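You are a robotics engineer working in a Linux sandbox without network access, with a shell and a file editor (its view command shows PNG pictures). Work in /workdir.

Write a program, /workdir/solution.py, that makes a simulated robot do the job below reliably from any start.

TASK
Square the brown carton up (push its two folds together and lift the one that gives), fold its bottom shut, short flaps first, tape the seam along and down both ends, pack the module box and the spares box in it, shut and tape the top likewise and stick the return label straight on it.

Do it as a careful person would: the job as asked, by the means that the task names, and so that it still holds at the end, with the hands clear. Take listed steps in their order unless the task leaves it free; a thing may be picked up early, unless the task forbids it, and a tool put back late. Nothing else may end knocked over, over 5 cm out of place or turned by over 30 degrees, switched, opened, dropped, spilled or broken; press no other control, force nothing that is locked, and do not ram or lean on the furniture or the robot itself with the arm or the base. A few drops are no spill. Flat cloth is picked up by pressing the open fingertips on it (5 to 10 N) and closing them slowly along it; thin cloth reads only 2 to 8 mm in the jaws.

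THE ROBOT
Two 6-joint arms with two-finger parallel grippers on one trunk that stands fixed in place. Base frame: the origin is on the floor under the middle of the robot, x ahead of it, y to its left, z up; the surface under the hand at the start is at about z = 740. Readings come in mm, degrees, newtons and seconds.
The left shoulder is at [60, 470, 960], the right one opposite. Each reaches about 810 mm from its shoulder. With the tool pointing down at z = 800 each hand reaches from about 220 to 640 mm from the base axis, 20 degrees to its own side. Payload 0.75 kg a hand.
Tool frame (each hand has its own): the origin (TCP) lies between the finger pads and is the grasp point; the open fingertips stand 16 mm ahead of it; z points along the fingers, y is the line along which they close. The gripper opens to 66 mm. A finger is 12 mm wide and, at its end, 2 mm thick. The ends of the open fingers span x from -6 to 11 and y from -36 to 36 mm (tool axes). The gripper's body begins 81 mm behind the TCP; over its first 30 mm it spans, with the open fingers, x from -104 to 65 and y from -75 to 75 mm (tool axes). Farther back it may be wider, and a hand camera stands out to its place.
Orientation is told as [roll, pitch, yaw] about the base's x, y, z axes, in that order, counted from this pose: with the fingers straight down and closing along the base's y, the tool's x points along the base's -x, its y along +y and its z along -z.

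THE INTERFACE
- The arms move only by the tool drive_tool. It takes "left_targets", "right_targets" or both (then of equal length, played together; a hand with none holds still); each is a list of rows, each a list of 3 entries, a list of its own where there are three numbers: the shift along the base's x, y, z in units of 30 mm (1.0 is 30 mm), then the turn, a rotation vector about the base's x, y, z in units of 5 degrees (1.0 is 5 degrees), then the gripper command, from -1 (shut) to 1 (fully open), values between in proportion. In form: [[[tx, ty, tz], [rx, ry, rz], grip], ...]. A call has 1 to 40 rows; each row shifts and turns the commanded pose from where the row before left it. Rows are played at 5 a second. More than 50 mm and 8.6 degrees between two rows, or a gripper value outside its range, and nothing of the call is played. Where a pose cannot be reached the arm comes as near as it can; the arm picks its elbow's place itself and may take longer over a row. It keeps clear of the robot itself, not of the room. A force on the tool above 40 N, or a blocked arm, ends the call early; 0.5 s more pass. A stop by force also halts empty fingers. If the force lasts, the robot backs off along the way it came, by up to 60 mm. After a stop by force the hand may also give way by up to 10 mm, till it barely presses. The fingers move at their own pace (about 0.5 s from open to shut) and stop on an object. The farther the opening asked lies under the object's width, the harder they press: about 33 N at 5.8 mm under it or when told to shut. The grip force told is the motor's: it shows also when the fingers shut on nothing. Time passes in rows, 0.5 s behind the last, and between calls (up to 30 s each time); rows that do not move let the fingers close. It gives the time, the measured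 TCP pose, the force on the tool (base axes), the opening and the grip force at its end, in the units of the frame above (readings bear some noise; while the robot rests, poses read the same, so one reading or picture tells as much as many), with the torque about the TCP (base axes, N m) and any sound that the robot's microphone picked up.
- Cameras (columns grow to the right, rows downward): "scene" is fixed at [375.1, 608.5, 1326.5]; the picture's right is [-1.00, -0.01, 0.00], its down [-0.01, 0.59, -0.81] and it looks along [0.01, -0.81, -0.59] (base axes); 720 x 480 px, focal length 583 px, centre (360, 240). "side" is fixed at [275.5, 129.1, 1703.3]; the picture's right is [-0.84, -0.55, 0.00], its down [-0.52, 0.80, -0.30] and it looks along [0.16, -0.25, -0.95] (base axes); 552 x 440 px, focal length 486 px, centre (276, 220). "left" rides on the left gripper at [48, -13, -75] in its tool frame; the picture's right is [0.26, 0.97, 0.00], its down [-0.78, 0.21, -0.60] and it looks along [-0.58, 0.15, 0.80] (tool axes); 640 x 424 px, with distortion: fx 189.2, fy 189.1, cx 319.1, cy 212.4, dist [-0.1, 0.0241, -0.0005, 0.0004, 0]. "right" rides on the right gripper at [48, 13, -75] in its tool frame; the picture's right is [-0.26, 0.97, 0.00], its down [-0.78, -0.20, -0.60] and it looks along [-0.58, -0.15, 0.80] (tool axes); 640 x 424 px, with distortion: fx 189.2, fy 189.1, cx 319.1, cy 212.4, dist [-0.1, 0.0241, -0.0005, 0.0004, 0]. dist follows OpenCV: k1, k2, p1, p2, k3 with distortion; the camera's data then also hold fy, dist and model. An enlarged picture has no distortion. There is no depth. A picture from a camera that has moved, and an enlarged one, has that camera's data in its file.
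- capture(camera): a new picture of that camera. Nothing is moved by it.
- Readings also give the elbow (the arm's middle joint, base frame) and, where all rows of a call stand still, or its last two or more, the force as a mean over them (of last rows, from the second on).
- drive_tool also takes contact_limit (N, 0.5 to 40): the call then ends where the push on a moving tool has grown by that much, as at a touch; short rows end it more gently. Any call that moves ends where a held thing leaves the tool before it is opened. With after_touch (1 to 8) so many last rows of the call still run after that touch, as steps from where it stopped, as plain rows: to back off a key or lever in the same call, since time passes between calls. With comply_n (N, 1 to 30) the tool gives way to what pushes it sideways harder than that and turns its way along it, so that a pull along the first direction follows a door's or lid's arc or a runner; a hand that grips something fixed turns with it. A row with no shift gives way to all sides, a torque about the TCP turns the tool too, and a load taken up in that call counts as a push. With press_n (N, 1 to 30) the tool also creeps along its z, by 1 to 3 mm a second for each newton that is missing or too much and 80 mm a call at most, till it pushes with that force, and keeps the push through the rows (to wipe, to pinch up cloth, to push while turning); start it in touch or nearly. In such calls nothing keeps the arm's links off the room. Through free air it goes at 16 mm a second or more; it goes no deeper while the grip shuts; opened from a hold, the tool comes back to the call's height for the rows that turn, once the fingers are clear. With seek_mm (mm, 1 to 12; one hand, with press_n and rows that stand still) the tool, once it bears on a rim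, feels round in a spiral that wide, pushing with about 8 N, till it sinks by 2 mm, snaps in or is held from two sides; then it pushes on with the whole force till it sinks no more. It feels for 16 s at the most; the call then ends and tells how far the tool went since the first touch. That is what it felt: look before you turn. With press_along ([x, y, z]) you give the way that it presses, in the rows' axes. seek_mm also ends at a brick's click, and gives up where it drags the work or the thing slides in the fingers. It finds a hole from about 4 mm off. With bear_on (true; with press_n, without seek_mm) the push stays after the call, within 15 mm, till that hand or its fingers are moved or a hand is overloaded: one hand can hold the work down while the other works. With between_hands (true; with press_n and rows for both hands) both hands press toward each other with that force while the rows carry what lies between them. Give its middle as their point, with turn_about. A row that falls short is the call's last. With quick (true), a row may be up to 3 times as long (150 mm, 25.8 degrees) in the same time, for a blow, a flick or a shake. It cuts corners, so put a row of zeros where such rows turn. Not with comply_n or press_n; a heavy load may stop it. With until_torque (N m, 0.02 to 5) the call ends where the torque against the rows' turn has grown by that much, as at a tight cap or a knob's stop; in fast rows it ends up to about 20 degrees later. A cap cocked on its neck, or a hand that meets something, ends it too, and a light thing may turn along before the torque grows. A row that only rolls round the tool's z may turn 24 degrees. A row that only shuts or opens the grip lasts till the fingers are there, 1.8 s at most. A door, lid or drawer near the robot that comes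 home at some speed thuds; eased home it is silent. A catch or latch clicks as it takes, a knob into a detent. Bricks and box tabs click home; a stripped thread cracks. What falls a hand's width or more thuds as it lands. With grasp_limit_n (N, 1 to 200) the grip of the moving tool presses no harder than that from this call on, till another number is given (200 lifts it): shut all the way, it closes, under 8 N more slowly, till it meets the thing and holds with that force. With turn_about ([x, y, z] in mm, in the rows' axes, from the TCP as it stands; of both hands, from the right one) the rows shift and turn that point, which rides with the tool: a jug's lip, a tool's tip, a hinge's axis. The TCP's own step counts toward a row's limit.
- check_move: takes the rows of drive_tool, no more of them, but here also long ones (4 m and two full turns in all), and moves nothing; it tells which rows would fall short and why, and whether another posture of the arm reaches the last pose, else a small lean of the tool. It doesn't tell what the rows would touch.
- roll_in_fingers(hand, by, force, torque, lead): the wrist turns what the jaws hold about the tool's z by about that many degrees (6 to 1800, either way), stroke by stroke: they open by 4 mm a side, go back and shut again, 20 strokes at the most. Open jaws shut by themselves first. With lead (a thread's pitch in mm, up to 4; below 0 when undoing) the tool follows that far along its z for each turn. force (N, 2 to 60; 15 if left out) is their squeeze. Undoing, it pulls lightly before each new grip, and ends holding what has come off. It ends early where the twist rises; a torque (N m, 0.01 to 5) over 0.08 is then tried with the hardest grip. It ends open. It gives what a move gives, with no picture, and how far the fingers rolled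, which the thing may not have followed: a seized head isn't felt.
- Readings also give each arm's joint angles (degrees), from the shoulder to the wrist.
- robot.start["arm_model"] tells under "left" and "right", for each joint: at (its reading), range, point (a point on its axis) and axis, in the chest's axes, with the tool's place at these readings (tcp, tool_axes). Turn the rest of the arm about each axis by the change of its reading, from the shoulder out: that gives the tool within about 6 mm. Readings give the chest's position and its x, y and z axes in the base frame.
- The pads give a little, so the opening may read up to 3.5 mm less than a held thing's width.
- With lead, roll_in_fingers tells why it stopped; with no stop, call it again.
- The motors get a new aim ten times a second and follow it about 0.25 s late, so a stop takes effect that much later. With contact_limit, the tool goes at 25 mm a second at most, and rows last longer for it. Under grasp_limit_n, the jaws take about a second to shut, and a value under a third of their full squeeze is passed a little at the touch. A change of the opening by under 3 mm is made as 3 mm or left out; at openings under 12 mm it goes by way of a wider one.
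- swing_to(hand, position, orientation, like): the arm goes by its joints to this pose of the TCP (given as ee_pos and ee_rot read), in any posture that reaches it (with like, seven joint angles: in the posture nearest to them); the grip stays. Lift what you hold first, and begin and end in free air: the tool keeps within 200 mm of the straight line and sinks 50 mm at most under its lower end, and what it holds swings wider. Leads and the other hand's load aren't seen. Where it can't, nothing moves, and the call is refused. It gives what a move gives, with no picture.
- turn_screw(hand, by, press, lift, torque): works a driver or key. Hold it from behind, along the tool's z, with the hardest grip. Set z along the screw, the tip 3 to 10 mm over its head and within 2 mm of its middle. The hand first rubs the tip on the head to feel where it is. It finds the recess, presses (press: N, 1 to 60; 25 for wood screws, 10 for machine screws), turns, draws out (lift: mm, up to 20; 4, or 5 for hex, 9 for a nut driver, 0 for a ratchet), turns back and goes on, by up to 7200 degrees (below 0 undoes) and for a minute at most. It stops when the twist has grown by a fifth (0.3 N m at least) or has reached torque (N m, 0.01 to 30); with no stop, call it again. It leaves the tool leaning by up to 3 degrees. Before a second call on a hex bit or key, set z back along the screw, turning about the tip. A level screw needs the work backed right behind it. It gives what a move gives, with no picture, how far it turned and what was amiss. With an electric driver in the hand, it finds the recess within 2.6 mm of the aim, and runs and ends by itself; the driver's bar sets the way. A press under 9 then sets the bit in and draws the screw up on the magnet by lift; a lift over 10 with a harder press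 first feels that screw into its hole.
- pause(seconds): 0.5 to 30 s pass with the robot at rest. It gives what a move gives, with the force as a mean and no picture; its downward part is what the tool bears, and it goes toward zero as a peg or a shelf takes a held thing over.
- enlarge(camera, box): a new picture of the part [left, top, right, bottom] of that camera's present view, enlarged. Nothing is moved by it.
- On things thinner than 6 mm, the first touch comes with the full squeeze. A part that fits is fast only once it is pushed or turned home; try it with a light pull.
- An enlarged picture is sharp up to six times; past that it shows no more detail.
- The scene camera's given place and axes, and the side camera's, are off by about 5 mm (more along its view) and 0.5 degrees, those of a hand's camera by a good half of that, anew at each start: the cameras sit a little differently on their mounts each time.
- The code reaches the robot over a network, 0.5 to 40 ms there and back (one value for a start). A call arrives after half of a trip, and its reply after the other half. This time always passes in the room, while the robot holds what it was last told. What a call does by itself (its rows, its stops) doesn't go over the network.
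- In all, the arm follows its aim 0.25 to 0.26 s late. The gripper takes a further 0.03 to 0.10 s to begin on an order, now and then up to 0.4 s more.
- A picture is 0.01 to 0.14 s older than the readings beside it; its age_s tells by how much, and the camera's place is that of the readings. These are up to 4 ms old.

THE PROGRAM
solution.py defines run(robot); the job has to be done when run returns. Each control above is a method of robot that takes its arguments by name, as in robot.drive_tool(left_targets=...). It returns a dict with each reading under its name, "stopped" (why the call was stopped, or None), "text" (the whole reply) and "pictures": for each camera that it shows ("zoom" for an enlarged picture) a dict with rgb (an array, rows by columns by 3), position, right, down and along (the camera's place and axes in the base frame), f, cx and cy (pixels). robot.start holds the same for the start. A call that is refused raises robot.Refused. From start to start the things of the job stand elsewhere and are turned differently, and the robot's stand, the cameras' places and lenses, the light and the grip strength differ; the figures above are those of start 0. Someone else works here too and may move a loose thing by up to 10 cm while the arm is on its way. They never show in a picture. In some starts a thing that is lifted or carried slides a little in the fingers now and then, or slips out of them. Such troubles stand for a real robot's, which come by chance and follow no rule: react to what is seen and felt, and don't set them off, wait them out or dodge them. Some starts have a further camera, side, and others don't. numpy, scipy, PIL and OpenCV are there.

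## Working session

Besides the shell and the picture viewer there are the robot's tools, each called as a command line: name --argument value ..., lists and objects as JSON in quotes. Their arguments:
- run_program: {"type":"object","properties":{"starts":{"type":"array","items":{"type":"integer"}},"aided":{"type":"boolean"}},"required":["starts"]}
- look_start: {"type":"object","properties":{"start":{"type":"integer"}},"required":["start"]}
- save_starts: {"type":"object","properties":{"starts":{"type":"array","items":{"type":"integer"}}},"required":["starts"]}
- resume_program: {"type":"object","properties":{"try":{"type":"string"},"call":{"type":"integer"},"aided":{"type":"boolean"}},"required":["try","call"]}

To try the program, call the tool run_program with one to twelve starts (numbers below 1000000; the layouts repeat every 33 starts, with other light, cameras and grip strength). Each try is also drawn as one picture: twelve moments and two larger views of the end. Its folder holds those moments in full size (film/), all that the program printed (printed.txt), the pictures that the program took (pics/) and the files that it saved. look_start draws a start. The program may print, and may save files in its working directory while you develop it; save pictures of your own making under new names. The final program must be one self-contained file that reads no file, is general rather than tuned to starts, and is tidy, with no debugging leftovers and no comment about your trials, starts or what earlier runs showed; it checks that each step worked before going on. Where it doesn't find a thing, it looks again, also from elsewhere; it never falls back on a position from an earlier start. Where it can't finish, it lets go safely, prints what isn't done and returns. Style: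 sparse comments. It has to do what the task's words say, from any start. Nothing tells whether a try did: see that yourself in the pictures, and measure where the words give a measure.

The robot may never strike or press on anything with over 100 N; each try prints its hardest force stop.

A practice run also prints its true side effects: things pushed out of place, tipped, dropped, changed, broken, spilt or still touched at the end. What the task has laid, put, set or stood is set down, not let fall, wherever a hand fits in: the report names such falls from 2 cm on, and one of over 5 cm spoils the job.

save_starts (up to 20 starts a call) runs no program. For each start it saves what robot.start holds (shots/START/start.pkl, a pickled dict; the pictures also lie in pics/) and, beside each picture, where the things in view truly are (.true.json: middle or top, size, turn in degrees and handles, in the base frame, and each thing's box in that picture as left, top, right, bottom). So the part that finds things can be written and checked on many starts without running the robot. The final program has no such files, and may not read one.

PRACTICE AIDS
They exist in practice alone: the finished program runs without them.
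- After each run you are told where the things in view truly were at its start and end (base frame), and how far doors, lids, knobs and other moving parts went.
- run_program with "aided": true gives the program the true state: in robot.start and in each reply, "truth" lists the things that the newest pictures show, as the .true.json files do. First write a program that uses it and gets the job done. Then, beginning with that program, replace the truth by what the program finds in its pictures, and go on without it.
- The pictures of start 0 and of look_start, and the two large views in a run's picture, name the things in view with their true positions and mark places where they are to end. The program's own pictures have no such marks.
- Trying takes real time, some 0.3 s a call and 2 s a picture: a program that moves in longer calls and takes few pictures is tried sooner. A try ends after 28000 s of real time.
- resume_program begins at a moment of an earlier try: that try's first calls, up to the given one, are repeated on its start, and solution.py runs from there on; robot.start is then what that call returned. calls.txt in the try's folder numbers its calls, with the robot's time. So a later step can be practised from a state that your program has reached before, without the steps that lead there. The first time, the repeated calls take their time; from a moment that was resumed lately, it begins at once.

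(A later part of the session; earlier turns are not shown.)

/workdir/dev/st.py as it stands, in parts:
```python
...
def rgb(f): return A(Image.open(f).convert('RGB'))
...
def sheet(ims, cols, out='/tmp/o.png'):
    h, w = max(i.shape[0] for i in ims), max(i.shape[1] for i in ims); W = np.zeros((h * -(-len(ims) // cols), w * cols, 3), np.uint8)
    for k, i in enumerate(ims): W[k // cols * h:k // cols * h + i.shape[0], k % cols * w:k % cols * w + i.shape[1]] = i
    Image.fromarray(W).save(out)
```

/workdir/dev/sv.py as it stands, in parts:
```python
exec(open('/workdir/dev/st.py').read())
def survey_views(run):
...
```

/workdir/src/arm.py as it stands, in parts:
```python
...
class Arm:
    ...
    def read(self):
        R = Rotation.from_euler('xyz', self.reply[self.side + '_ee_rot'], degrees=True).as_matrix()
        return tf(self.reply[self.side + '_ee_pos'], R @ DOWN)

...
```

run_program --starts '[243,214,217,218,219,220,221,222]'

```text
start 243: the program ran to its end; ended at 1293 s after 706 calls; force stops 0; side effects: none; picture: runs/150_start243/film.png
truly, at the start (base frame, mm): brown carton middle [480.0, -192.0, 742.0], turned -111.0 degrees; module box middle [377.0, -24.0, 755.0], turned 10.0 degrees; brown carton inside top [440.0, -177.0, 813.0], turned -111.0 degrees; spares box middle [367.0, 94.0, 756.0], turned -113.0 degrees; return label middle [546.0, 42.0, 815.0], turned -96.0 degrees; brown carton front bottom flap middle [401.0, -162.0, 742.0], turned to 0.0 degrees (shut 90.0, open 0.0); brown carton left bottom flap middle [416.0, -135.0, 748.0], turned to 0.0 degrees (shut 90.0, open 0.0); brown carton back bottom flap middle [351.0, -292.0, 751.0], turned to 0.0 degrees (shut 90.0, open 0.0); brown carton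 left wall middle [490.0, -164.0, 748.0], turned to 2.0 degrees (shut 90.0, open 0.0); brown carton right bottom flap middle [344.0, -322.0, 744.0], turned to -0.0 degrees (shut 90.0, open 0.0); brown carton back wall middle [429.0, -322.0, 751.0], turned to 178.0 degrees (shut 90.0, open 0.0); brown carton right wall middle [419.0, -351.0, 744.0], turned to 2.0 degrees (shut 90.0, open 0.0); label feeder middle [579.0, 39.0, 777.0], turned -96.0 degrees; brown carton left top flap middle [565.0, -192.0, 748.0], turned to 0.0 degrees (shut 90.0, open 0.0); brown carton front top flap middle [558.0, -222.0, 742.0], turned to 0.0 degrees (shut 90.0, open 0.0); brown carton back top flap middle [508.0, -353.0, 751.0], turned to 0.0 degrees (shut 90.0, open 0.0)
truly, at the end (base frame, mm): brown carton middle [478.0, -122.0, 790.0], turned -46.0 degrees; module box middle [422.0, -173.0, 762.0], turned -48.0 degrees; brown carton inside top [426.0, -172.0, 748.0], turned -46.0 degrees; spares box middle [426.0, -173.0, 793.0], turned -47.0 degrees; return label middle [403.0, -188.0, 840.0], turned -136.0 degrees; brown carton left top flap middle [378.0, -123.0, 834.0], turned to 89.9 degrees (shut 90.0, open 0.0); brown carton back top flap middle [397.0, -194.0, 838.0], turned to 90.3 degrees (shut 90.0, open 0.0); brown carton front top flap middle [452.0, -147.0, 838.0], turned to 90.2 degrees (shut 90.0, open 0.0); brown carton left wall middle [354.0, -97.0, 790.0], turned to 91.6 degrees (shut 90.0, open 0.0); brown carton back wall middle [371.0, -219.0, 790.0], turned to 88.4 degrees (shut 90.0, open 0.0); brown carton right top flap middle [471.0, -217.0, 834.0], turned to 89.9 degrees (shut 90.0, open 0.0); brown carton left bottom flap middle [378.0, -123.0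, 745.0], turned to 89.7 degrees (shut 90.0, open 0.0); brown carton right wall middle [495.0, -244.0, 790.0], turned to 91.6 degrees (shut 90.0, open 0.0); brown carton back bottom flap middle [397.0, -194.0, 742.0], turned to 90.0 degrees (shut 90.0, open 0.0); brown carton front bottom flap middle [452.0, -147.0, 742.0], turned to 90.0 degrees (shut 90.0, open 0.0); label feeder middle [579.0, 39.0, 777.0], turned -96.0 degrees
truly, parts that move: brown carton front bottom flap turns from 90 (shut) to 0 (open) degrees: 0 at the start, -0.1 to 90.4 on the way, 90 at the end; brown carton left bottom flap turns from 90 (shut) to 0 (open) degrees: 0 at the start, 0 to 109.3 on the way, 89.7 at the end; brown carton back bottom flap turns from 90 (shut) to 0 (open) degrees: 0 at the start, 0 to 90.4 on the way, 90 at the end; brown carton left wall turns from 90 (shut) to 0 (open) degrees: 2 at the start, 2 to 135 on the way, 91.6 at the end; brown carton right bottom flap turns from 90 (shut) to 0 (open) degrees: -0 at the start, -0 to 108.4 on the way, 89.7 at the end; brown carton back wall turns from 90 (shut) to 0 (open) degrees: 178 at the start, 45 to 178 on the way, 88.4 at the end; brown carton right wall turns from 90 (shut) to 0 (open) degrees: 2 at the start, 2 to 135 on the way, 91.6 at the end; brown carton left top flap turns from 90 (shut) to 0 (open) degrees: 0 at the start, -0.8 to 109.1 on the way, 89.9 at the end

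start 214: the program ran to its end; ended at 1187 s after 656 calls; force stops 0; side effects: none; picture: runs/150_start214/film.png
truly, at the start (base frame, mm): brown carton middle [432.0, -74.0, 742.0], turned -66.0 degrees; module box middle [306.0, 104.0, 755.0], turned -5.0 degrees; brown carton inside top [393.0, -91.0, 813.0], turned -66.0 degrees; spares box middle [341.0, 197.0, 756.0], turned 5.0 degrees; return label middle [470.0, 124.0, 815.0], turned -86.0 degrees; label feeder middle [503.0, 126.0, 777.0], turned -86.0 degrees; brown carton back bottom flap middle [413.0, -236.0, 751.0], turned to 0.0 degrees (shut 90.0, open 0.0); brown carton front bottom flap middle [355.0, -108.0, 742.0], turned to 0.0 degrees (shut 90.0, open 0.0); brown carton back wall middle [490.0, -201.0, 751.0], turned to 178.0 degrees (shut 90.0, open 0.0); brown carton left bottom flap middle [347.0, -79.0, 748.0], turned to 0.0 degrees (shut 90.0, open 0.0); brown carton right wall middle [502.0, -229.0, 744.0], turned to 2.0 degrees (shut 90.0, open 0.0); brown carton left top flap middle [492.0, -13.0, 748.0], turned to 0.0 degrees (shut 90.0, open 0.0); brown carton left wall middle [419.0, -46.0, 748.0], turned to 2.0 degrees (shut 90.0, open 0.0); guide pin middle [390.0, 410.0, 753.0], turned -87.0 degrees; guide pin middle [450.0, 410.0, 753.0], turned -95.0 degrees; power socket middle [325.0, 410.0, 749.0], turned 3.0 degrees
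truly, at the end (base frame, mm): brown carton middle [434.0, -118.0, 790.0], turned -46.0 degrees; module box middle [382.0, -169.0, 762.0], turned 134.0 degrees; brown carton inside top [382.0, -168.0, 748.0], turned -46.0 degrees; spares box middle [382.0, -169.0, 793.0], turned 134.0 degrees; return label middle [358.0, -190.0, 840.0], turned -136.0 degrees; brown carton left top flap middle [335.0, -121.0, 834.0], turned to 89.9 degrees (shut 90.0, open 0.0); brown carton back top flap middle [355.0, -192.0, 838.0], turned to 90.2 degrees (shut 90.0, open 0.0); brown carton front top flap middle [408.0, -143.0, 838.0], turned to 90.2 degrees (shut 90.0, open 0.0); brown carton left wall middle [310.0, -95.0, 790.0], turned to 90.8 degrees (shut 90.0, open 0.0); brown carton back wall middle [330.0, -217.0, 790.0], turned to 89.2 degrees (shut 90.0, open 0.0); brown carton right top flap middle [428.0, -215.0, 834.0], turned to 89.9 degrees (shut 90.0, open 0.0); brown carton left bottom flap middle [335.0, -121.0, 745.0], turned to 89.7 degrees (shut 90.0, open 0.0); brown carton right wall middle [453.0, -241.0, 790.0], turned to 90.8 degrees (shut 90.0, open 0.0); brown carton back bottom flap middle [355.0, -192.0, 742.0], turned to 90.0 degrees (shut 90.0, open 0.0); brown carton front bottom flap middle [408.0, -143.0, 742.0], turned to 90.0 degrees (shut 90.0, open 0.0); blue tape gun middle [439.0, -412.0, 769.0], turned 0.0 degrees
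truly, parts that move: brown carton back bottom flap turns from 90 (shut) to 0 (open) degrees: 0 at the start, 0 to 90.4 on the way, 90 at the end; brown carton front bottom flap turns from 90 (shut) to 0 (open) degrees: 0 at the start, 0 to 90.4 on the way, 90 at the end; brown carton back wall turns from 90 (shut) to 0 (open) degrees: 178 at the start, 45 to 178 on the way, 89.2 at the end; brown carton left bottom flap turns from 90 (shut) to 0 (open) degrees: 0 at the start, 0 to 107.4 on the way, 89.7 at the end; brown carton right wall turns from 90 (shut) to 0 (open) degrees: 2 at the start, 2 to 135 on the way, 90.8 at the end; brown carton left top flap turns from 90 (shut) to 0 (open) degrees: 0 at the start, -1.1 to 105.8 on the way, 89.9 at the end; brown carton left wall turns from 90 (shut) to 0 (open) degrees: 2 at the start, 2 to 135 on the way, 90.8 at the end; brown carton back top flap turns from 90 (shut) to 0 (open) degrees: 0 at the start, -59 to 90.4 on the way, 90.2 at the end

start 217: the program ran to its end; ended at 1188 s after 651 calls; force stops 0; side effects: none; picture: runs/150_start217/film.png
truly, at the start (base frame, mm): module box middle [387.0, 79.0, 755.0], turned -2.0 degrees; brown carton inside top [467.0, -160.0, 813.0], turned -124.0 degrees; spares box middle [358.0, 225.0, 756.0], turned -39.0 degrees; return label middle [524.0, 49.0, 815.0], turned -85.0 degrees; label feeder middle [557.0, 52.0, 777.0], turned -85.0 degrees; brown carton back bottom flap middle [354.0, -252.0, 751.0], turned to 0.0 degrees (shut 90.0, open 0.0); brown carton right bottom flap middle [341.0, -279.0, 744.0], turned to -0.0 degrees (shut 90.0, open 0.0); brown carton back wall middle [424.0, -299.0, 751.0], turned to 178.0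 degrees (shut 90.0, open 0.0); power socket middle [375.0, 360.0, 749.0], turned 3.0 degrees; brown carton right wall middle [407.0, -324.0, 744.0], turned to 2.0 degrees (shut 90.0, open 0.0); guide pin middle [440.0, 360.0, 753.0], turned -87.0 degrees; brown carton front bottom flap middle [433.0, -136.0, 742.0], turned to 0.0 degrees (shut 90.0, open 0.0); guide pin middle [500.0, 360.0, 753.0], turned -95.0 degrees; brown carton left bottom flap middle [453.0, -114.0, 748.0], turned to 0.0 degrees (shut 90.0, open 0.0); brown carton back top flap middle [493.0, -346.0, 751.0], turned to 0.0 degrees (shut 90.0, open 0.0); brown carton left wall middle [519.0, -158.0, 748.0], turned to 2.0 degrees (shut 90.0, open 0.0)
truly, at the end (base frame, mm): brown carton middle [467.0, -117.0, 790.0], turned -47.0 degrees; module box middle [412.0, -166.0, 762.0], turned 132.0 degrees; brown carton inside top [415.0, -166.0, 748.0], turned -47.0 degrees; spares box middle [410.0, -167.0, 793.0], turned -48.0 degrees; return label middle [387.0, -185.0, 840.0], turned -137.0 degrees; brown carton left top flap middle [367.0, -117.0, 834.0], turned to 89.9 degrees (shut 90.0, open 0.0); brown carton back top flap middle [386.0, -188.0, 838.0], turned to 90.2 degrees (shut 90.0, open 0.0); brown carton front top flap middle [441.0, -142.0, 838.0], turned to 90.2 degrees (shut 90.0, open 0.0); brown carton left wall middle [344.0, -91.0, 790.0], turned to 91.4 degrees (shut 90.0, open 0.0); brown carton back wall middle [360.0, -213.0, 790.0], turned to 88.6 degrees (shut 90.0, open 0.0); brown carton right top flap middle [459.0, -213.0, 834.0], turned to 89.9 degrees (shut 90.0, open 0.0); brown carton left bottom flap middle [367.0, -117.0, 745.0], turned to 89.7 degrees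 (shut 90.0, open 0.0); brown carton right wall middle [483.0, -239.0, 790.0], turned to 91.4 degrees (shut 90.0, open 0.0); brown carton back bottom flap middle [386.0, -188.0, 742.0], turned to 90.0 degrees (shut 90.0, open 0.0); brown carton front bottom flap middle [441.0, -142.0, 742.0], turned to 90.0 degrees (shut 90.0, open 0.0); label feeder middle [557.0, 52.0, 777.0], turned -85.0 degrees
truly, parts that move: brown carton back bottom flap turns from 90 (shut) to 0 (open) degrees: 0 at the start, 0 to 90.4 on the way, 90 at the end; brown carton right bottom flap turns from 90 (shut) to 0 (open) degrees: -0 at the start, -0 to 109 on the way, 89.7 at the end; brown carton back wall turns from 90 (shut) to 0 (open) degrees: 178 at the start, 45 to 178 on the way, 88.6 at the end; brown carton right wall turns from 90 (shut) to 0 (open) degrees: 2 at the start, 2 to 135 on the way, 91.4 at the end; brown carton front bottom flap turns from 90 (shut) to 0 (open) degrees: 0 at the start, -0.1 to 90.4 on the way, 90 at the end; brown carton left bottom flap turns from 90 (shut) to 0 (open) degrees: 0 at the start, 0 to 109.7 on the way, 89.7 at the end; brown carton back top flap turns from 90 (shut) to 0 (open) degrees: 0 at the start, -58.9 to 90.4 on the way, 90.2 at the end; brown carton left wall turns from 90 (shut) to 0 (open) degrees: 2 at the start, 2 to 135 on the way, 91.4 at the end

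start 218: the program ran to its end; ended at 1167 s after 641 calls; force stops 0; side effects: none; picture: runs/150_start218/film.png
truly, at the start (base frame, mm): brown carton middle [402.0, -32.0, 742.0], turned -115.0 degrees; module box middle [347.0, 155.0, 755.0], turned -180.0 degrees; brown carton inside top [364.0, -14.0, 813.0], turned -115.0 degrees; spares box middle [354.0, 368.0, 756.0], turned 65.0 degrees; return label middle [487.0, 223.0, 815.0], turned -104.0 degrees; brown carton back wall middle [342.0, -159.0, 751.0], turned to 178.0 degrees (shut 90.0, open 0.0); brown carton back bottom flap middle [266.0, -123.0, 751.0], turned to 0.0 degrees (shut 90.0, open 0.0); label feeder middle [518.0, 215.0, 777.0], turned -104.0 degrees; brown carton front bottom flap middle [326.0, 4.0, 742.0], turned to 0.0 degrees (shut 90.0, open 0.0); brown carton left wall middle [415.0, -5.0, 748.0], turned to 2.0 degrees (shut 90.0, open 0.0); brown carton left bottom flap middle [343.0, 29.0, 748.0], turned to 0.0 degrees (shut 90.0, open 0.0); brown carton right wall middle [329.0, -186.0, 744.0], turned to 2.0 degrees (shut 90.0, open 0.0); brown carton right bottom flap middle [257.0, -151.0, 744.0], turned to -0.0 degrees (shut 90.0, open 0.0); brown carton back top flap middle [417.0, -195.0, 751.0], turned to 0.0 degrees (shut 90.0, open 0.0); brown carton front top flap middle [478.0, -68.0, 742.0], turned to 0.0 degrees (shut 90.0, open 0.0); brown carton left top flap middle [487.0, -40.0, 748.0], turned to 0.0 degrees (shut 90.0, open 0.0)
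truly, at the end (base frame, mm): brown carton middle [421.0, -122.0, 790.0], turned -47.0 degrees; module box middle [365.0, -169.0, 762.0], turned 133.0 degrees; brown carton inside top [369.0, -171.0, 748.0], turned -47.0 degrees; spares box middle [363.0, -172.0, 793.0], turned -49.0 degrees; return label middle [339.0, -188.0, 840.0], turned -137.0 degrees; brown carton left top flap middle [321.0, -122.0, 834.0], turned to 89.9 degrees (shut 90.0, open 0.0); brown carton back top flap middle [340.0, -193.0, 838.0], turned to 90.2 degrees (shut 90.0, open 0.0); brown carton front top flap middle [395.0, -146.0, 838.0], turned to 90.2 degrees (shut 90.0, open 0.0); brown carton left wall middle [297.0, -95.0, 790.0], turned to 91.6 degrees (shut 90.0, open 0.0); brown carton back wall middle [314.0, -217.0, 790.0], turned to 88.4 degrees (shut 90.0, open 0.0); brown carton right top flap middle [414.0, -217.0, 834.0], turned to 89.9 degrees (shut 90.0, open 0.0); brown carton left bottom flap middle [321.0, -122.0, 745.0], turned to 89.7 degrees (shut 90.0, open 0.0); brown carton right wall middle [437.0, -244.0, 790.0], turned to 91.6 degrees (shut 90.0, open 0.0); brown carton back bottom flap middle [340.0, -193.0, 742.0], turned to 90.0 degrees (shut 90.0, open 0.0); brown carton front bottom flap middle [395.0, -146.0, 742.0], turned to 90.0 degrees (shut 90.0, open 0.0); brown carton right bottom flap middle [414.0, -217.0, 745.0], turned to 89.7 degrees (shut 90.0, open 0.0)
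truly, parts that move: brown carton back wall turns from 90 (shut) to 0 (open) degrees: 178 at the start, 45 to 178 on the way, 88.4 at the end; brown carton back bottom flap turns from 90 (shut) to 0 (open) degrees: 0 at the start, 0 to 90.4 on the way, 90 at the end; brown carton front bottom flap turns from 90 (shut) to 0 (open) degrees: 0 at the start, 0 to 90.4 on the way, 90 at the end; brown carton left wall turns from 90 (shut) to 0 (open) degrees: 2 at the start, 2 to 135 on the way, 91.6 at the end; brown carton left bottom flap turns from 90 (shut) to 0 (open) degrees: 0 at the start, -0.2 to 109.4 on the way, 89.7 at the end; brown carton right wall turns from 90 (shut) to 0 (open) degrees: 2 at the start, 2 to 135 on the way, 91.6 at the end; brown carton right bottom flap turns from 90 (shut) to 0 (open) degrees: -0 at the start, -0 to 107.1 on the way, 89.7 at the end; brown carton back top flap turns from 90 (shut) to 0 (open) degrees: 0 at the start, -58.4 to 90.4 on the way, 90.2 at the end

start 219: the program ran to its end; ended at 1301 s after 715 calls; force stops 0; side effects: none; picture: runs/150_start219/film.png
truly, at the start (base frame, mm): brown carton middle [523.0, -113.0, 742.0], turned -110.0 degrees; module box middle [356.0, 95.0, 755.0], turned -20.0 degrees; brown carton inside top [484.0, -98.0, 813.0], turned -110.0 degrees; spares box middle [437.0, 275.0, 756.0], turned 75.0 degrees; return label middle [541.0, 191.0, 815.0], turned -102.0 degrees; brown carton back bottom flap middle [396.0, -215.0, 751.0], turned to 0.0 degrees (shut 90.0, open 0.0); brown carton front bottom flap middle [445.0, -84.0, 742.0], turned to 0.0 degrees (shut 90.0, open 0.0); brown carton left bottom flap middle [459.0, -57.0, 748.0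], turned to 0.0 degrees (shut 90.0, open 0.0); brown carton back wall middle [475.0, -244.0, 751.0], turned to 178.0 degrees (shut 90.0, open 0.0); brown carton left wall middle [534.0, -85.0, 748.0], turned to 2.0 degrees (shut 90.0, open 0.0); brown carton back top flap middle [553.0, -273.0, 751.0], turned to 0.0 degrees (shut 90.0, open 0.0); brown carton left top flap middle [609.0, -112.0, 748.0], turned to 0.0 degrees (shut 90.0, open 0.0); brown carton front top flap middle [602.0, -142.0, 742.0], turned to 0.0 degrees (shut 90.0, open 0.0); blue tape gun middle [450.0, -414.0, 769.0], turned -9.0 degrees; label feeder middle [574.0, 184.0, 777.0], turned -102.0 degrees; power socket middle [375.0, 410.0, 749.0], turned 3.0 degrees
truly, at the end (base frame, mm): brown carton middle [464.0, -117.0, 790.0], turned -47.0 degrees; module box middle [408.0, -163.0, 762.0], turned 133.0 degrees; brown carton inside top [412.0, -166.0, 748.0], turned -47.0 degrees; spares box middle [410.0, -160.0, 793.0], turned 132.0 degrees; return label middle [385.0, -183.0, 840.0], turned -137.0 degrees; brown carton left top flap middle [365.0, -117.0, 834.0], turned to 89.9 degrees (shut 90.0, open 0.0); brown carton back top flap middle [383.0, -188.0, 838.0], turned to 90.3 degrees (shut 90.0, open 0.0); brown carton front top flap middle [438.0, -141.0, 838.0], turned to 90.3 degrees (shut 90.0, open 0.0); brown carton right top flap middle [456.0, -213.0, 834.0], turned to 89.9 degrees (shut 90.0, open 0.0); brown carton left wall middle [341.0, -91.0, 790.0], turned to 91.3 degrees (shut 90.0, open 0.0); brown carton back wall middle [357.0, -213.0, 790.0], turned to 88.7 degrees (shut 90.0, open 0.0); blue tape gun middle [433.0, -420.0, 769.0], turned -18.0 degrees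; brown carton left bottom flap middle [365.0, -117.0, 745.0], turned to 89.7 degrees (shut 90.0, open 0.0); brown carton back bottom flap middle [383.0, -188.0, 742.0], turned to 90.0 degrees (shut 90.0, open 0.0); brown carton right wall middle [480.0, -239.0, 790.0], turned to 91.3 degrees (shut 90.0, open 0.0); brown carton front bottom flap middle [438.0, -141.0, 742.0], turned to 90.0 degrees (shut 90.0, open 0.0)
truly, parts that move: brown carton back bottom flap turns from 90 (shut) to 0 (open) degrees: 0 at the start, 0 to 90.4 on the way, 90 at the end; brown carton front bottom flap turns from 90 (shut) to 0 (open) degrees: 0 at the start, 0 to 90.4 on the way, 90 at the end; brown carton left bottom flap turns from 90 (shut) to 0 (open) degrees: 0 at the start, 0 to 109.1 on the way, 89.7 at the end; brown carton back wall turns from 90 (shut) to 0 (open) degrees: 178 at the start, 45 to 178 on the way, 88.7 at the end; brown carton left wall turns from 90 (shut) to 0 (open) degrees: 2 at the start, 2 to 135 on the way, 91.3 at the end; brown carton back top flap turns from 90 (shut) to 0 (open) degrees: 0 at the start, -58.8 to 90.4 on the way, 90.3 at the end; brown carton left top flap turns from 90 (shut) to 0 (open) degrees: 0 at the start, 0 to 109.2 on the way, 89.9 at the end; brown carton front top flap turns from 90 (shut) to 0 (open) degrees: 0 at the start, -57.3 to 90.4 on the way, 90.3 at the end
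Trouble with shutting and taping its top: stopped in row 7 (right hand): the held thing left the tool; the commanded pose is now the measured one

start 220: the program ran to its end; ended at 1290 s after 699 calls; force stops 0; side effects: none; picture: runs/150_start220/film.png
truly, at the start (base frame, mm): brown carton middle [388.0, -74.0, 742.0], turned -103.0 degrees; module box middle [344.0, 84.0, 755.0], turned 176.0 degrees; brown carton inside top [347.0, -64.0, 813.0], turned -103.0 degrees; spares box middle [330.0, 173.0, 756.0], turned -158.0 degrees; return label middle [488.0, 211.0, 815.0], turned -102.0 degrees; brown carton back bottom flap middle [273.0, -190.0, 751.0], turned to 0.0 degrees (shut 90.0, open 0.0); brown carton back wall middle [355.0, -210.0, 751.0], turned to 178.0 degrees (shut 90.0, open 0.0); brown carton right bottom flap middle [270.0, -220.0, 744.0], turned to -0.0 degrees (shut 90.0, open 0.0); brown carton right wall middle [348.0, -239.0, 744.0], turned to 2.0 degrees (shut 90.0, open 0.0); label feeder middle [520.0, 204.0, 777.0], turned -102.0 degrees; brown carton front bottom flap middle [306.0, -54.0, 742.0], turned to 0.0 degrees (shut 90.0, open 0.0); brown carton left bottom flap middle [317.0, -26.0, 748.0], turned to 0.0 degrees (shut 90.0, open 0.0); brown carton left wall middle [395.0, -44.0, 748.0], turned to 2.0 degrees (shut 90.0, open 0.0); brown carton back top flap middle [437.0, -229.0, 751.0], turned to 0.0 degrees (shut 90.0, open 0.0); brown carton right top flap middle [426.0, -258.0, 744.0], turned to -0.0 degrees (shut 90.0, open 0.0); brown carton front top flap middle [469.0, -93.0, 742.0], turned to 0.0 degrees (shut 90.0, open 0.0)
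truly, at the end (base frame, mm): brown carton middle [431.0, -121.0, 790.0], turned -48.0 degrees; module box middle [378.0, -165.0, 762.0], turned -49.0 degrees; brown carton inside top [377.0, -169.0, 748.0], turned -48.0 degrees; spares box middle [375.0, -165.0, 793.0], turned 131.0 degrees; return label middle [350.0, -184.0, 840.0], turned -138.0 degrees; brown carton left top flap middle [331.0, -119.0, 834.0], turned to 89.9 degrees (shut 90.0, open 0.0); brown carton back top flap middle [348.0, -191.0, 838.0], turned to 90.2 degrees (shut 90.0, open 0.0); brown carton front top flap middle [404.0, -145.0, 838.0], turned to 90.2 degrees (shut 90.0, open 0.0); brown carton left wall middle [308.0, -92.0, 790.0], turned to 91.2 degrees (shut 90.0, open 0.0); brown carton back wall middle [322.0, -215.0, 790.0], turned to 88.8 degrees (shut 90.0, open 0.0); brown carton right top flap middle [421.0, -217.0, 834.0], turned to 89.9 degrees (shut 90.0, open 0.0); brown carton right wall middle [444.0, -244.0, 790.0], turned to 91.2 degrees (shut 90.0, open 0.0); brown carton left bottom flap middle [331.0, -119.0, 745.0], turned to 89.7 degrees (shut 90.0, open 0.0); brown carton back bottom flap middle [348.0, -191.0, 742.0], turned to 90.0 degrees (shut 90.0, open 0.0); brown carton front bottom flap middle [404.0, -145.0, 742.0], turned to 90.0 degrees (shut 90.0, open 0.0); brown carton right bottom flap middle [421.0, -217.0, 745.0], turned to 89.7 degrees (shut 90.0, open 0.0)
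truly, parts that move: brown carton back bottom flap turns from 90 (shut) to 0 (open) degrees: 0 at the start, -0.4 to 90.4 on the way, 90 at the end; brown carton back wall turns from 90 (shut) to 0 (open) degrees: 178 at the start, 45 to 178 on the way, 88.8 at the end; brown carton right bottom flap turns from 90 (shut) to 0 (open) degrees: -0 at the start, -0 to 106.9 on the way, 89.7 at the end; brown carton right wall turns from 90 (shut) to 0 (open) degrees: 2 at the start, 2 to 135 on the way, 91.2 at the end; brown carton front bottom flap turns from 90 (shut) to 0 (open) degrees: 0 at the start, -0.1 to 90.4 on the way, 90 at the end; brown carton left bottom flap turns from 90 (shut) to 0 (open) degrees: 0 at the start, 0 to 106.8 on the way, 89.7 at the end; brown carton left wall turns from 90 (shut) to 0 (open) degrees: 2 at the start, 2 to 135 on the way, 91.2 at the end; brown carton back top flap turns from 90 (shut) to 0 (open) degrees: 0 at the start, -57.7 to 90.4 on the way, 90.2 at the end
Trouble with packing the module box: the module box has moved

start 221: the program ran to its end; ended at 1151 s after 641 calls; force stops 0; side effects: none; picture: runs/150_start221/film.png
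truly, at the start (base frame, mm): brown carton middle [368.0, -159.0, 742.0], turned -66.0 degrees; module box middle [355.0, 99.0, 755.0], turned 65.0 degrees; brown carton inside top [330.0, -176.0, 813.0], turned -66.0 degrees; spares box middle [473.0, 168.0, 756.0], turned 117.0 degrees; return label middle [550.0, 26.0, 815.0], turned -123.0 degrees; brown carton back wall middle [426.0, -286.0, 751.0], turned to 178.0 degrees (shut 90.0, open 0.0); brown carton left wall middle [356.0, -131.0, 748.0], turned to 2.0 degrees (shut 90.0, open 0.0); brown carton back top flap middle [502.0, -251.0, 751.0], turned to 0.0 degrees (shut 90.0, open 0.0); brown carton back bottom flap middle [350.0, -321.0, 751.0], turned to 0.0 degrees (shut 90.0, open 0.0); brown carton right wall middle [439.0, -314.0, 744.0], turned to 2.0 degrees (shut 90.0, open 0.0); brown carton front top flap middle [445.0, -124.0, 742.0], turned to 0.0 degrees (shut 90.0, open 0.0); brown carton front bottom flap middle [292.0, -193.0, 742.0], turned to 0.0 degrees (shut 90.0, open 0.0); brown carton left top flap middle [429.0, -98.0, 748.0], turned to 0.0 degrees (shut 90.0, open 0.0); brown carton left bottom flap middle [283.0, -164.0, 748.0], turned to 0.0 degrees (shut 90.0, open 0.0); brown carton right top flap middle [511.0, -280.0, 744.0], turned to -0.0 degrees (shut 90.0, open 0.0); brown carton right bottom flap middle [366.0, -347.0, 744.0], turned to -0.0 degrees (shut 90.0, open 0.0)
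truly, at the end (base frame, mm): brown carton middle [466.0, -121.0, 790.0], turned -46.0 degrees; module box middle [412.0, -169.0, 762.0], turned 133.0 degrees; spares box middle [412.0, -171.0, 793.0], turned 133.0 degrees; return label middle [390.0, -188.0, 840.0], turned -137.0 degrees; brown carton left top flap middle [366.0, -122.0, 834.0], turned to 89.9 degrees (shut 90.0, open 0.0); brown carton back top flap middle [385.0, -193.0, 838.0], turned to 90.3 degrees (shut 90.0, open 0.0); brown carton front top flap middle [440.0, -146.0, 838.0], turned to 90.3 degrees (shut 90.0, open 0.0); brown carton left wall middle [342.0, -96.0, 790.0], turned to 91.6 degrees (shut 90.0, open 0.0); brown carton back wall middle [359.0, -218.0, 790.0], turned to 88.4 degrees (shut 90.0, open 0.0); brown carton right top flap middle [459.0, -216.0, 834.0], turned to 89.9 degrees (shut 90.0, open 0.0); brown carton left bottom flap middle [366.0, -122.0, 745.0], turned to 89.7 degrees (shut 90.0, open 0.0); brown carton right wall middle [483.0, -243.0, 790.0], turned to 91.6 degrees (shut 90.0, open 0.0); brown carton back bottom flap middle [385.0, -193.0, 742.0], turned to 90.0 degrees (shut 90.0, open 0.0); brown carton front bottom flap middle [440.0, -146.0, 742.0], turned to 90.0 degrees (shut 90.0, open 0.0); label feeder middle [578.0, 8.0, 777.0], turned -123.0 degrees; blue tape gun middle [525.0, -548.0, 769.0], turned 5.0 degrees
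truly, parts that move: brown carton back wall turns from 90 (shut) to 0 (open) degrees: 178 at the start, 45 to 178 on the way, 88.4 at the end; brown carton left wall turns from 90 (shut) to 0 (open) degrees: 2 at the start, 2 to 135 on the way, 91.6 at the end; brown carton back top flap turns from 90 (shut) to 0 (open) degrees: 0 at the start, -58.8 to 90.4 on the way, 90.3 at the end; brown carton back bottom flap turns from 90 (shut) to 0 (open) degrees: 0 at the start, -0.6 to 90.4 on the way, 90 at the end; brown carton right wall turns from 90 (shut) to 0 (open) degrees: 2 at the start, 2 to 135 on the way, 91.6 at the end; brown carton front top flap turns from 90 (shut) to 0 (open) degrees: 0 at the start, -56.4 to 90.4 on the way, 90.3 at the end; brown carton front bottom flap turns from 90 (shut) to 0 (open) degrees: 0 at the start, 0 to 90.4 on the way, 90 at the end; brown carton left top flap turns from 90 (shut) to 0 (open) degrees: 0 at the start, 0 to 106.4 on the way, 89.9 at the end

start 222: the program ran to its end; ended at 1206 s after 684 calls; force stops 0; side effects: none; picture: runs/150_start222/film.png
truly, at the start (base frame, mm): brown carton middle [337.0, -168.0, 742.0], turned -77.0 degrees; module box middle [318.0, 34.0, 755.0], turned -7.0 degrees; brown carton inside top [296.0, -178.0, 813.0], turned -77.0 degrees; spares box middle [308.0, 138.0, 756.0], turned -103.0 degrees; return label middle [446.0, 154.0, 815.0], turned -93.0 degrees; label feeder middle [479.0, 152.0, 777.0], turned -93.0 degrees; brown carton back wall middle [370.0, -304.0, 751.0], turned to 178.0 degrees (shut 90.0, open 0.0); brown carton back top flap middle [451.0, -285.0, 751.0], turned to 0.0 degrees (shut 90.0, open 0.0); brown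 carton front top flap middle [419.0, -149.0, 742.0], turned to 0.0 degrees (shut 90.0, open 0.0); brown carton left top flap middle [408.0, -120.0, 748.0], turned to 0.0 degrees (shut 90.0, open 0.0); brown carton left wall middle [330.0, -139.0, 748.0], turned to 2.0 degrees (shut 90.0, open 0.0); brown carton right wall middle [377.0, -334.0, 744.0], turned to 2.0 degrees (shut 90.0, open 0.0); brown carton back bottom flap middle [288.0, -324.0, 751.0], turned to 0.0 degrees (shut 90.0, open 0.0); brown carton front bottom flap middle [255.0, -188.0, 742.0], turned to 0.0 degrees (shut 90.0, open 0.0); brown carton left bottom flap middle [252.0, -158.0, 748.0], turned to 0.0 degrees (shut 90.0, open 0.0); brown carton right bottom flap middle [299.0, -352.0, 744.0], turned to -0.0 degrees (shut 90.0, open 0.0)
truly, at the end (base frame, mm): brown carton middle [431.0, -110.0, 790.0], turned -46.0 degrees; module box middle [379.0, -159.0, 762.0], turned 135.0 degrees; brown carton inside top [380.0, -160.0, 748.0], turned -46.0 degrees; spares box middle [377.0, -159.0, 793.0], turned -46.0 degrees; return label middle [355.0, -180.0, 840.0], turned -136.0 degrees; brown carton left top flap middle [332.0, -112.0, 834.0], turned to 89.9 degrees (shut 90.0, open 0.0); brown carton back top flap middle [352.0, -184.0, 838.0], turned to 90.3 degrees (shut 90.0, open 0.0); brown carton front top flap middle [406.0, -135.0, 838.0], turned to 90.2 degrees (shut 90.0, open 0.0); brown carton left wall middle [308.0, -86.0, 790.0], turned to 90.9 degrees (shut 90.0, open 0.0); brown carton back wall middle [327.0, -208.0, 790.0], turned to 89.1 degrees (shut 90.0, open 0.0); brown carton right top flap middle [426.0, -206.0, 834.0], turned to 89.9 degrees (shut 90.0, open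 0.0); brown carton left bottom flap middle [332.0, -112.0, 745.0], turned to 89.7 degrees (shut 90.0, open 0.0); brown carton right wall middle [450.0, -232.0, 790.0], turned to 90.9 degrees (shut 90.0, open 0.0); brown carton back bottom flap middle [352.0, -184.0, 742.0], turned to 90.0 degrees (shut 90.0, open 0.0); brown carton front bottom flap middle [406.0, -135.0, 742.0], turned to 90.0 degrees (shut 90.0, open 0.0); label feeder middle [479.0, 152.0, 777.0], turned -93.0 degrees
truly, parts that move: brown carton back wall turns from 90 (shut) to 0 (open) degrees: 178 at the start, 45 to 178 on the way, 89.1 at the end; brown carton back top flap turns from 90 (shut) to 0 (open) degrees: 0 at the start, -58.9 to 90.4 on the way, 90.3 at the end; brown carton front top flap turns from 90 (shut) to 0 (open) degrees: 0 at the start, -57 to 90.4 on the way, 90.2 at the end; brown carton left top flap turns from 90 (shut) to 0 (open) degrees: 0 at the start, -0.2 to 106.3 on the way, 89.9 at the end; brown carton left wall turns from 90 (shut) to 0 (open) degrees: 2 at the start, 2 to 135 on the way, 90.9 at the end; brown carton right wall turns from 90 (shut) to 0 (open) degrees: 2 at the start, 2 to 135 on the way, 90.9 at the end; brown carton back bottom flap turns from 90 (shut) to 0 (open) degrees: 0 at the start, 0 to 90.4 on the way, 90 at the end; brown carton front bottom flap turns from 90 (shut) to 0 (open) degrees: 0 at the start, 0 to 90.4 on the way, 90 at the end
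Trouble with squaring the carton up: the module box has moved
```

```bash
cd /workdir; grep -c ok /tmp/m3.txt; grep -v " ok .* \[\] " /tmp/m3.txt | cut -c1-220; cat > /tmp/end2.py <<'E'
import sys, glob
exec(open('/workdir/dev/st.py').read())
ims = []
for d in sorted(glob.glob(f'/workdir/runs/{sys.argv[1]}_start*')):
    if sys.argv[2:] and d.split('start')[-1] not in sys.argv[2:]: continue
    f = rgb(d + '/film.png'); im = np.ascontiguousarray(f[600:1000, 20:620])
    cv2.putText(im, d.split('/')[-1], (5, 20), 0, 0.7, (255, 0, 0), 2); ims.append(im)
sheet(ims, 3)
E
ls runs/150_start219 runs/150_start219/film; python3 - <<'E'
import glob, sys
sys.argv = ['x']
exec(open('/workdir/dev/st.py').read())
ims = []
for d in sorted(glob.glob('/workdir/runs/150_start*')):
    fs = sorted(glob.glob(d + '/film/*'))
    im = np.ascontiguousarray(cv2.resize(rgb(fs[-1]), (480, 320))); cv2.putText(im, d.split('/')[-1], (5, 20), 0, 0.7, (255, 0, 0), 2); ims.append(im)
sheet(ims, 3)
E
```

```text
71
runs/150_start219:
calls.txt
film
film.png
pics
printed.txt
solution.py

runs/150_start219/film:
00_0s.png
01_163s.png
02_432s.png
03_617s.png
04_746s.png
05_853s.png
06_957s.png
07_1101s.png
08_1189s.png
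09_1215s.png
10_1295s.png
11_1301s.pnggrep: /tmp/m3.txt: binary file matches
```

View /tmp/o.png

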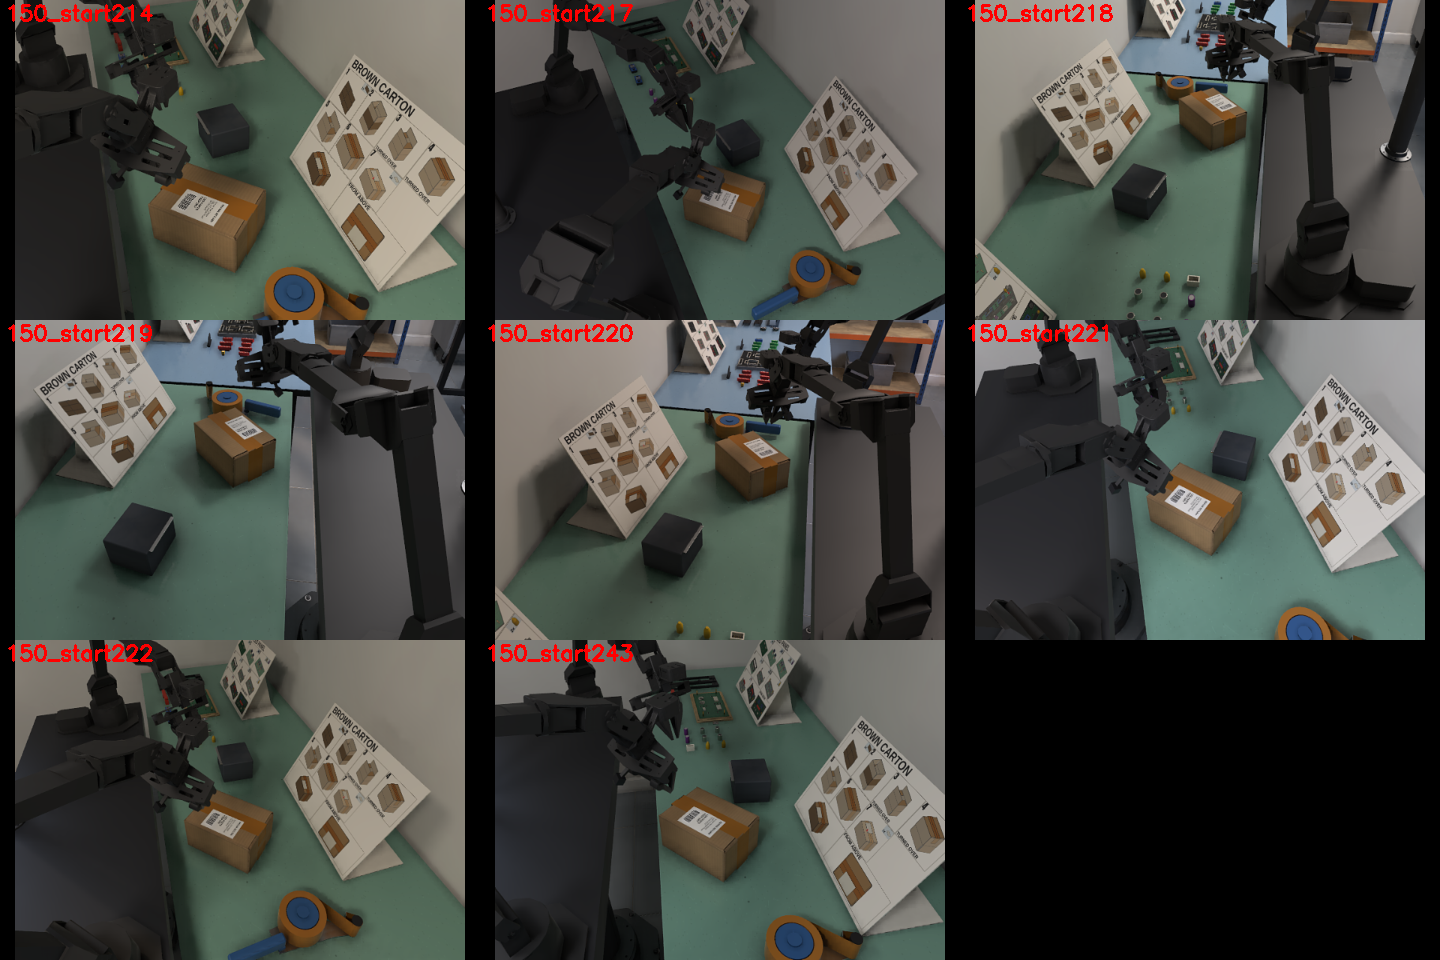

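run_program --starts '[223,224,225,226,227,228,229,230,231,232]'

```text
start 223: the program ran to its end; ended at 1497 s after 814 calls; force stops 0; side effects: none; picture: runs/151_start223/film.png
truly, at the start (base frame, mm): brown carton middle [320.0, 16.0, 742.0], turned -102.0 degrees; module box middle [320.0, 196.0, 755.0], turned -2.0 degrees; brown carton inside top [279.0, 25.0, 813.0], turned -102.0 degrees; spares box middle [300.0, 300.0, 756.0], turned -22.0 degrees; return label middle [462.0, 329.0, 815.0], turned -106.0 degrees; brown carton left wall middle [327.0, 45.0, 748.0], turned to 2.0 degrees (shut 90.0, open 0.0); brown carton left bottom flap middle [249.0, 62.0, 748.0], turned to 0.0 degrees (shut 90.0, open 0.0); brown carton front bottom flap middle [239.0, 34.0, 742.0], turned to 0.0 degrees (shut 90.0, open 0.0); brown carton left top flap middle [405.0, 28.0, 748.0], turned to 0.0 degrees (shut 90.0, open 0.0); brown carton back wall middle [290.0, -121.0, 751.0], turned to 178.0 degrees (shut 90.0, open 0.0); brown carton back bottom flap middle [208.0, -103.0, 751.0], turned to 0.0 degrees (shut 90.0, open 0.0); brown carton front top flap middle [402.0, -3.0, 742.0], turned to 0.0 degrees (shut 90.0, open 0.0); brown carton right wall middle [284.0, -151.0, 744.0], turned to 2.0 degrees (shut 90.0, open 0.0); brown carton right bottom flap middle [206.0, -133.0, 744.0], turned to -0.0 degrees (shut 90.0, open 0.0); brown carton back top flap middle [372.0, -139.0, 751.0], turned to 0.0 degrees (shut 90.0, open 0.0); brown carton right top flap middle [362.0, -168.0, 744.0], turned to -0.0 degrees (shut 90.0, open 0.0)
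truly, at the end (base frame, mm): module box middle [360.0, -129.0, 762.0], turned -48.0 degrees; brown carton inside top [365.0, -128.0, 748.0], turned -47.0 degrees; spares box middle [363.0, -129.0, 793.0], turned -48.0 degrees; return label middle [336.0, -145.0, 840.0], turned -138.0 degrees; brown carton front top flap middle [392.0, -103.0, 838.0], turned to 90.3 degrees (shut 90.0, open 0.0); brown carton right top flap middle [410.0, -174.0, 834.0], turned to 89.9 degrees (shut 90.0, open 0.0); brown carton back top flap middle [336.0, -150.0, 838.0], turned to 90.3 degrees (shut 90.0, open 0.0); brown carton left top flap middle [318.0, -79.0, 834.0], turned to 89.9 degrees (shut 90.0, open 0.0); brown carton right wall middle [433.0, -201.0, 790.0], turned to 91.7 degrees (shut 90.0, open 0.0); brown carton back wall middle [310.0, -174.0, 790.0], turned to 88.3 degrees (shut 90.0, open 0.0); brown carton left wall middle [294.0, -52.0, 790.0], turned to 91.7 degrees (shut 90.0, open 0.0); brown carton front bottom flap middle [392.0, -103.0, 742.0], turned to 90.0 degrees (shut 90.0, open 0.0); brown carton right bottom flap middle [410.0, -174.0, 745.0], turned to 89.7 degrees (shut 90.0, open 0.0); brown carton back bottom flap middle [336.0, -150.0, 742.0], turned to 90.0 degrees (shut 90.0, open 0.0); brown carton left bottom flap middle [318.0, -79.0, 745.0], turned to 89.7 degrees (shut 90.0, open 0.0); blue tape gun middle [440.0, -295.0, 769.0], turned 3.0 degrees
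truly, parts that move: brown carton left wall turns from 90 (shut) to 0 (open) degrees: 2 at the start, 2 to 135 on the way, 91.7 at the end; brown carton left bottom flap turns from 90 (shut) to 0 (open) degrees: 0 at the start, -0.2 to 104.8 on the way, 89.7 at the end; brown carton front bottom flap turns from 90 (shut) to 0 (open) degrees: 0 at the start, 0 to 90.4 on the way, 90 at the end; brown carton left top flap turns from 90 (shut) to 0 (open) degrees: 0 at the start, 0 to 104.6 on the way, 89.9 at the end; brown carton back wall turns from 90 (shut) to 0 (open) degrees: 178 at the start, 45 to 178 on the way, 88.3 at the end; brown carton back bottom flap turns from 90 (shut) to 0 (open) degrees: 0 at the start, 0 to 90.4 on the way, 90 at the end; brown carton front top flap turns from 90 (shut) to 0 (open) degrees: 0 at the start, -56.4 to 90.4 on the way, 90.3 at the end; brown carton right wall turns from 90 (shut) to 0 (open) degrees: 2 at the start, 2 to 135 on the way, 91.7 at the end
Trouble with shutting and taping its bottom: the tape has not run from end to end
Trouble with shutting and taping its top: the tape gun is hard to reach while the flaps are held

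start 224: the program ran to its end; ended at 1229 s after 671 calls; force stops 0; side effects: none; picture: runs/151_start224/film.png
truly, at the start (base frame, mm): module box middle [358.0, 41.0, 755.0], turned -117.0 degrees; brown carton inside top [502.0, -105.0, 813.0], turned -123.0 degrees; spares box middle [475.0, 100.0, 756.0], turned -109.0 degrees; return label middle [589.0, 100.0, 815.0], turned -88.0 degrees; brown carton back bottom flap middle [390.0, -200.0, 751.0], turned to 0.0 degrees (shut 90.0, open 0.0); brown carton back wall middle [461.0, -245.0, 751.0], turned to 178.0 degrees (shut 90.0, open 0.0); brown carton front bottom flap middle [467.0, -82.0, 742.0], turned to 0.0 degrees (shut 90.0, open 0.0); brown carton left bottom flap middle [486.0, -59.0, 748.0], turned to 0.0 degrees (shut 90.0, open 0.0); brown carton back top flap middle [531.0, -291.0, 751.0], turned to 0.0 degrees (shut 90.0, open 0.0); brown carton left wall middle [553.0, -103.0, 748.0], turned to 2.0 degrees (shut 90.0, open 0.0); brown carton front top flap middle [607.0, -174.0, 742.0], turned to 0.0 degrees (shut 90.0, open 0.0); brown carton left top flap middle [620.0, -146.0, 748.0], turned to 0.0 degrees (shut 90.0, open 0.0); capacitor middle [420.0, 425.0, 753.0], turned -92.0 degrees; magnet foot middle [485.0, 425.0, 750.0], turned -89.0 degrees; magnet foot middle [545.0, 425.0, 750.0], turned -90.0 degrees; leaflet middle [809.0, 650.0, 873.0], turned -90.0 degrees
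truly, at the end (base frame, mm): brown carton middle [477.0, -114.0, 790.0], turned -46.0 degrees; module box middle [424.0, -162.0, 762.0], turned -47.0 degrees; brown carton inside top [425.0, -163.0, 748.0], turned -46.0 degrees; spares box middle [424.0, -160.0, 793.0], turned -46.0 degrees; return label middle [407.0, -183.0, 840.0], turned -136.0 degrees; brown carton left top flap middle [380.0, -116.0, 834.0], turned to 89.9 degrees (shut 90.0, open 0.0); brown carton back top flap middle [400.0, -189.0, 838.0], turned to 90.3 degrees (shut 90.0, open 0.0); brown carton front top flap middle [451.0, -138.0, 838.0], turned to 90.2 degrees (shut 90.0, open 0.0); brown carton left wall middle [355.0, -90.0, 790.0], turned to 89.4 degrees (shut 90.0, open 0.0); brown carton back wall middle [374.0, -214.0, 790.0], turned to 90.6 degrees (shut 90.0, open 0.0); brown carton right top flap middle [471.0, -212.0, 834.0], turned to 89.9 degrees (shut 90.0, open 0.0); brown carton left bottom flap middle [380.0, -116.0, 745.0], turned to 89.7 degrees (shut 90.0, open 0.0); brown carton back bottom flap middle [400.0, -189.0, 742.0], turned to 90.0 degrees (shut 90.0, open 0.0); brown carton front bottom flap middle [451.0, -138.0, 742.0], turned to 90.0 degrees (shut 90.0, open 0.0); label feeder middle [622.0, 101.0, 777.0], turned -88.0 degrees; blue tape gun middle [498.0, -549.0, 769.0], turned 13.0 degrees
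truly, parts that move: brown carton back bottom flap turns from 90 (shut) to 0 (open) degrees: 0 at the start, 0 to 90.4 on the way, 90 at the end; brown carton back wall turns from 90 (shut) to 0 (open) degrees: 178 at the start, 45 to 178 on the way, 90.6 at the end; brown carton front bottom flap turns from 90 (shut) to 0 (open) degrees: 0 at the start, 0 to 90.4 on the way, 90 at the end; brown carton left bottom flap turns from 90 (shut) to 0 (open) degrees: 0 at the start, 0 to 108.5 on the way, 89.7 at the end; brown carton back top flap turns from 90 (shut) to 0 (open) degrees: 0 at the start, -58.5 to 90.4 on the way, 90.3 at the end; brown carton left wall turns from 90 (shut) to 0 (open) degrees: 2 at the start, 2 to 135 on the way, 89.4 at the end; brown carton front top flap turns from 90 (shut) to 0 (open) degrees: 0 at the start, -56.3 to 90.4 on the way, 90.2 at the end; brown carton left top flap turns from 90 (shut) to 0 (open) degrees: 0 at the start, -0.9 to 107.1 on the way, 89.9 at the end

start 225: the program ran to its end; ended at 1233 s after 653 calls; force stops 0; side effects: none; picture: runs/151_start225/film.png
truly, at the start (base frame, mm): brown carton middle [441.0, -144.0, 742.0], turned -88.0 degrees; module box middle [327.0, 28.0, 755.0], turned 8.0 degrees; brown carton inside top [399.0, -145.0, 813.0], turned -88.0 degrees; spares box middle [320.0, 146.0, 756.0], turned 29.0 degrees; return label middle [486.0, 153.0, 815.0], turned -98.0 degrees; brown carton back wall middle [445.0, -284.0, 751.0], turned to 178.0 degrees (shut 90.0, open 0.0); brown carton back bottom flap middle [362.0, -286.0, 751.0], turned to 0.0 degrees (shut 90.0, open 0.0); label feeder middle [518.0, 149.0, 777.0], turned -98.0 degrees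; brown carton right bottom flap middle [366.0, -316.0, 744.0], turned to -0.0 degrees (shut 90.0, open 0.0); brown carton back top flap middle [529.0, -281.0, 751.0], turned to 0.0 degrees (shut 90.0, open 0.0); brown carton front bottom flap middle [357.0, -146.0, 742.0], turned to 0.0 degrees (shut 90.0, open 0.0); brown carton left wall middle [440.0, -114.0, 748.0], turned to 2.0 degrees (shut 90.0, open 0.0); brown carton left bottom flap middle [360.0, -116.0, 748.0], turned to 0.0 degrees (shut 90.0, open 0.0); brown carton right top flap middle [526.0, -311.0, 744.0], turned to -0.0 degrees (shut 90.0, open 0.0); brown carton front top flap middle [525.0, -141.0, 742.0], turned to 0.0 degrees (shut 90.0, open 0.0); brown carton left top flap middle [520.0, -111.0, 748.0], turned to 0.0 degrees (shut 90.0, open 0.0)
truly, at the end (base frame, mm): brown carton middle [430.0, -122.0, 790.0], turned -45.0 degrees; module box middle [376.0, -175.0, 762.0], turned -45.0 degrees; brown carton inside top [380.0, -173.0, 748.0], turned -45.0 degrees; spares box middle [377.0, -176.0, 793.0], turned -45.0 degrees; return label middle [352.0, -193.0, 840.0], turned -135.0 degrees; brown carton left top flap middle [332.0, -126.0, 834.0], turned to 89.9 degrees (shut 90.0, open 0.0); brown carton back top flap middle [353.0, -197.0, 838.0], turned to 90.2 degrees (shut 90.0, open 0.0); brown carton front top flap middle [405.0, -147.0, 838.0], turned to 90.2 degrees (shut 90.0, open 0.0); brown carton left wall middle [307.0, -101.0, 790.0], turned to 90.5 degrees (shut 90.0, open 0.0); brown carton back wall middle [328.0, -223.0, 790.0], turned to 89.5 degrees (shut 90.0, open 0.0); brown carton right top flap middle [426.0, -218.0, 834.0], turned to 89.9 degrees (shut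 90.0, open 0.0); brown carton left bottom flap middle [332.0, -126.0, 745.0], turned to 89.7 degrees (shut 90.0, open 0.0); brown carton right wall middle [451.0, -244.0, 790.0], turned to 90.5 degrees (shut 90.0, open 0.0); brown carton back bottom flap middle [353.0, -197.0, 742.0], turned to 90.0 degrees (shut 90.0, open 0.0); brown carton front bottom flap middle [405.0, -147.0, 742.0], turned to 90.0 degrees (shut 90.0, open 0.0); blue tape gun middle [393.0, -471.0, 769.0], turned 14.0 degrees
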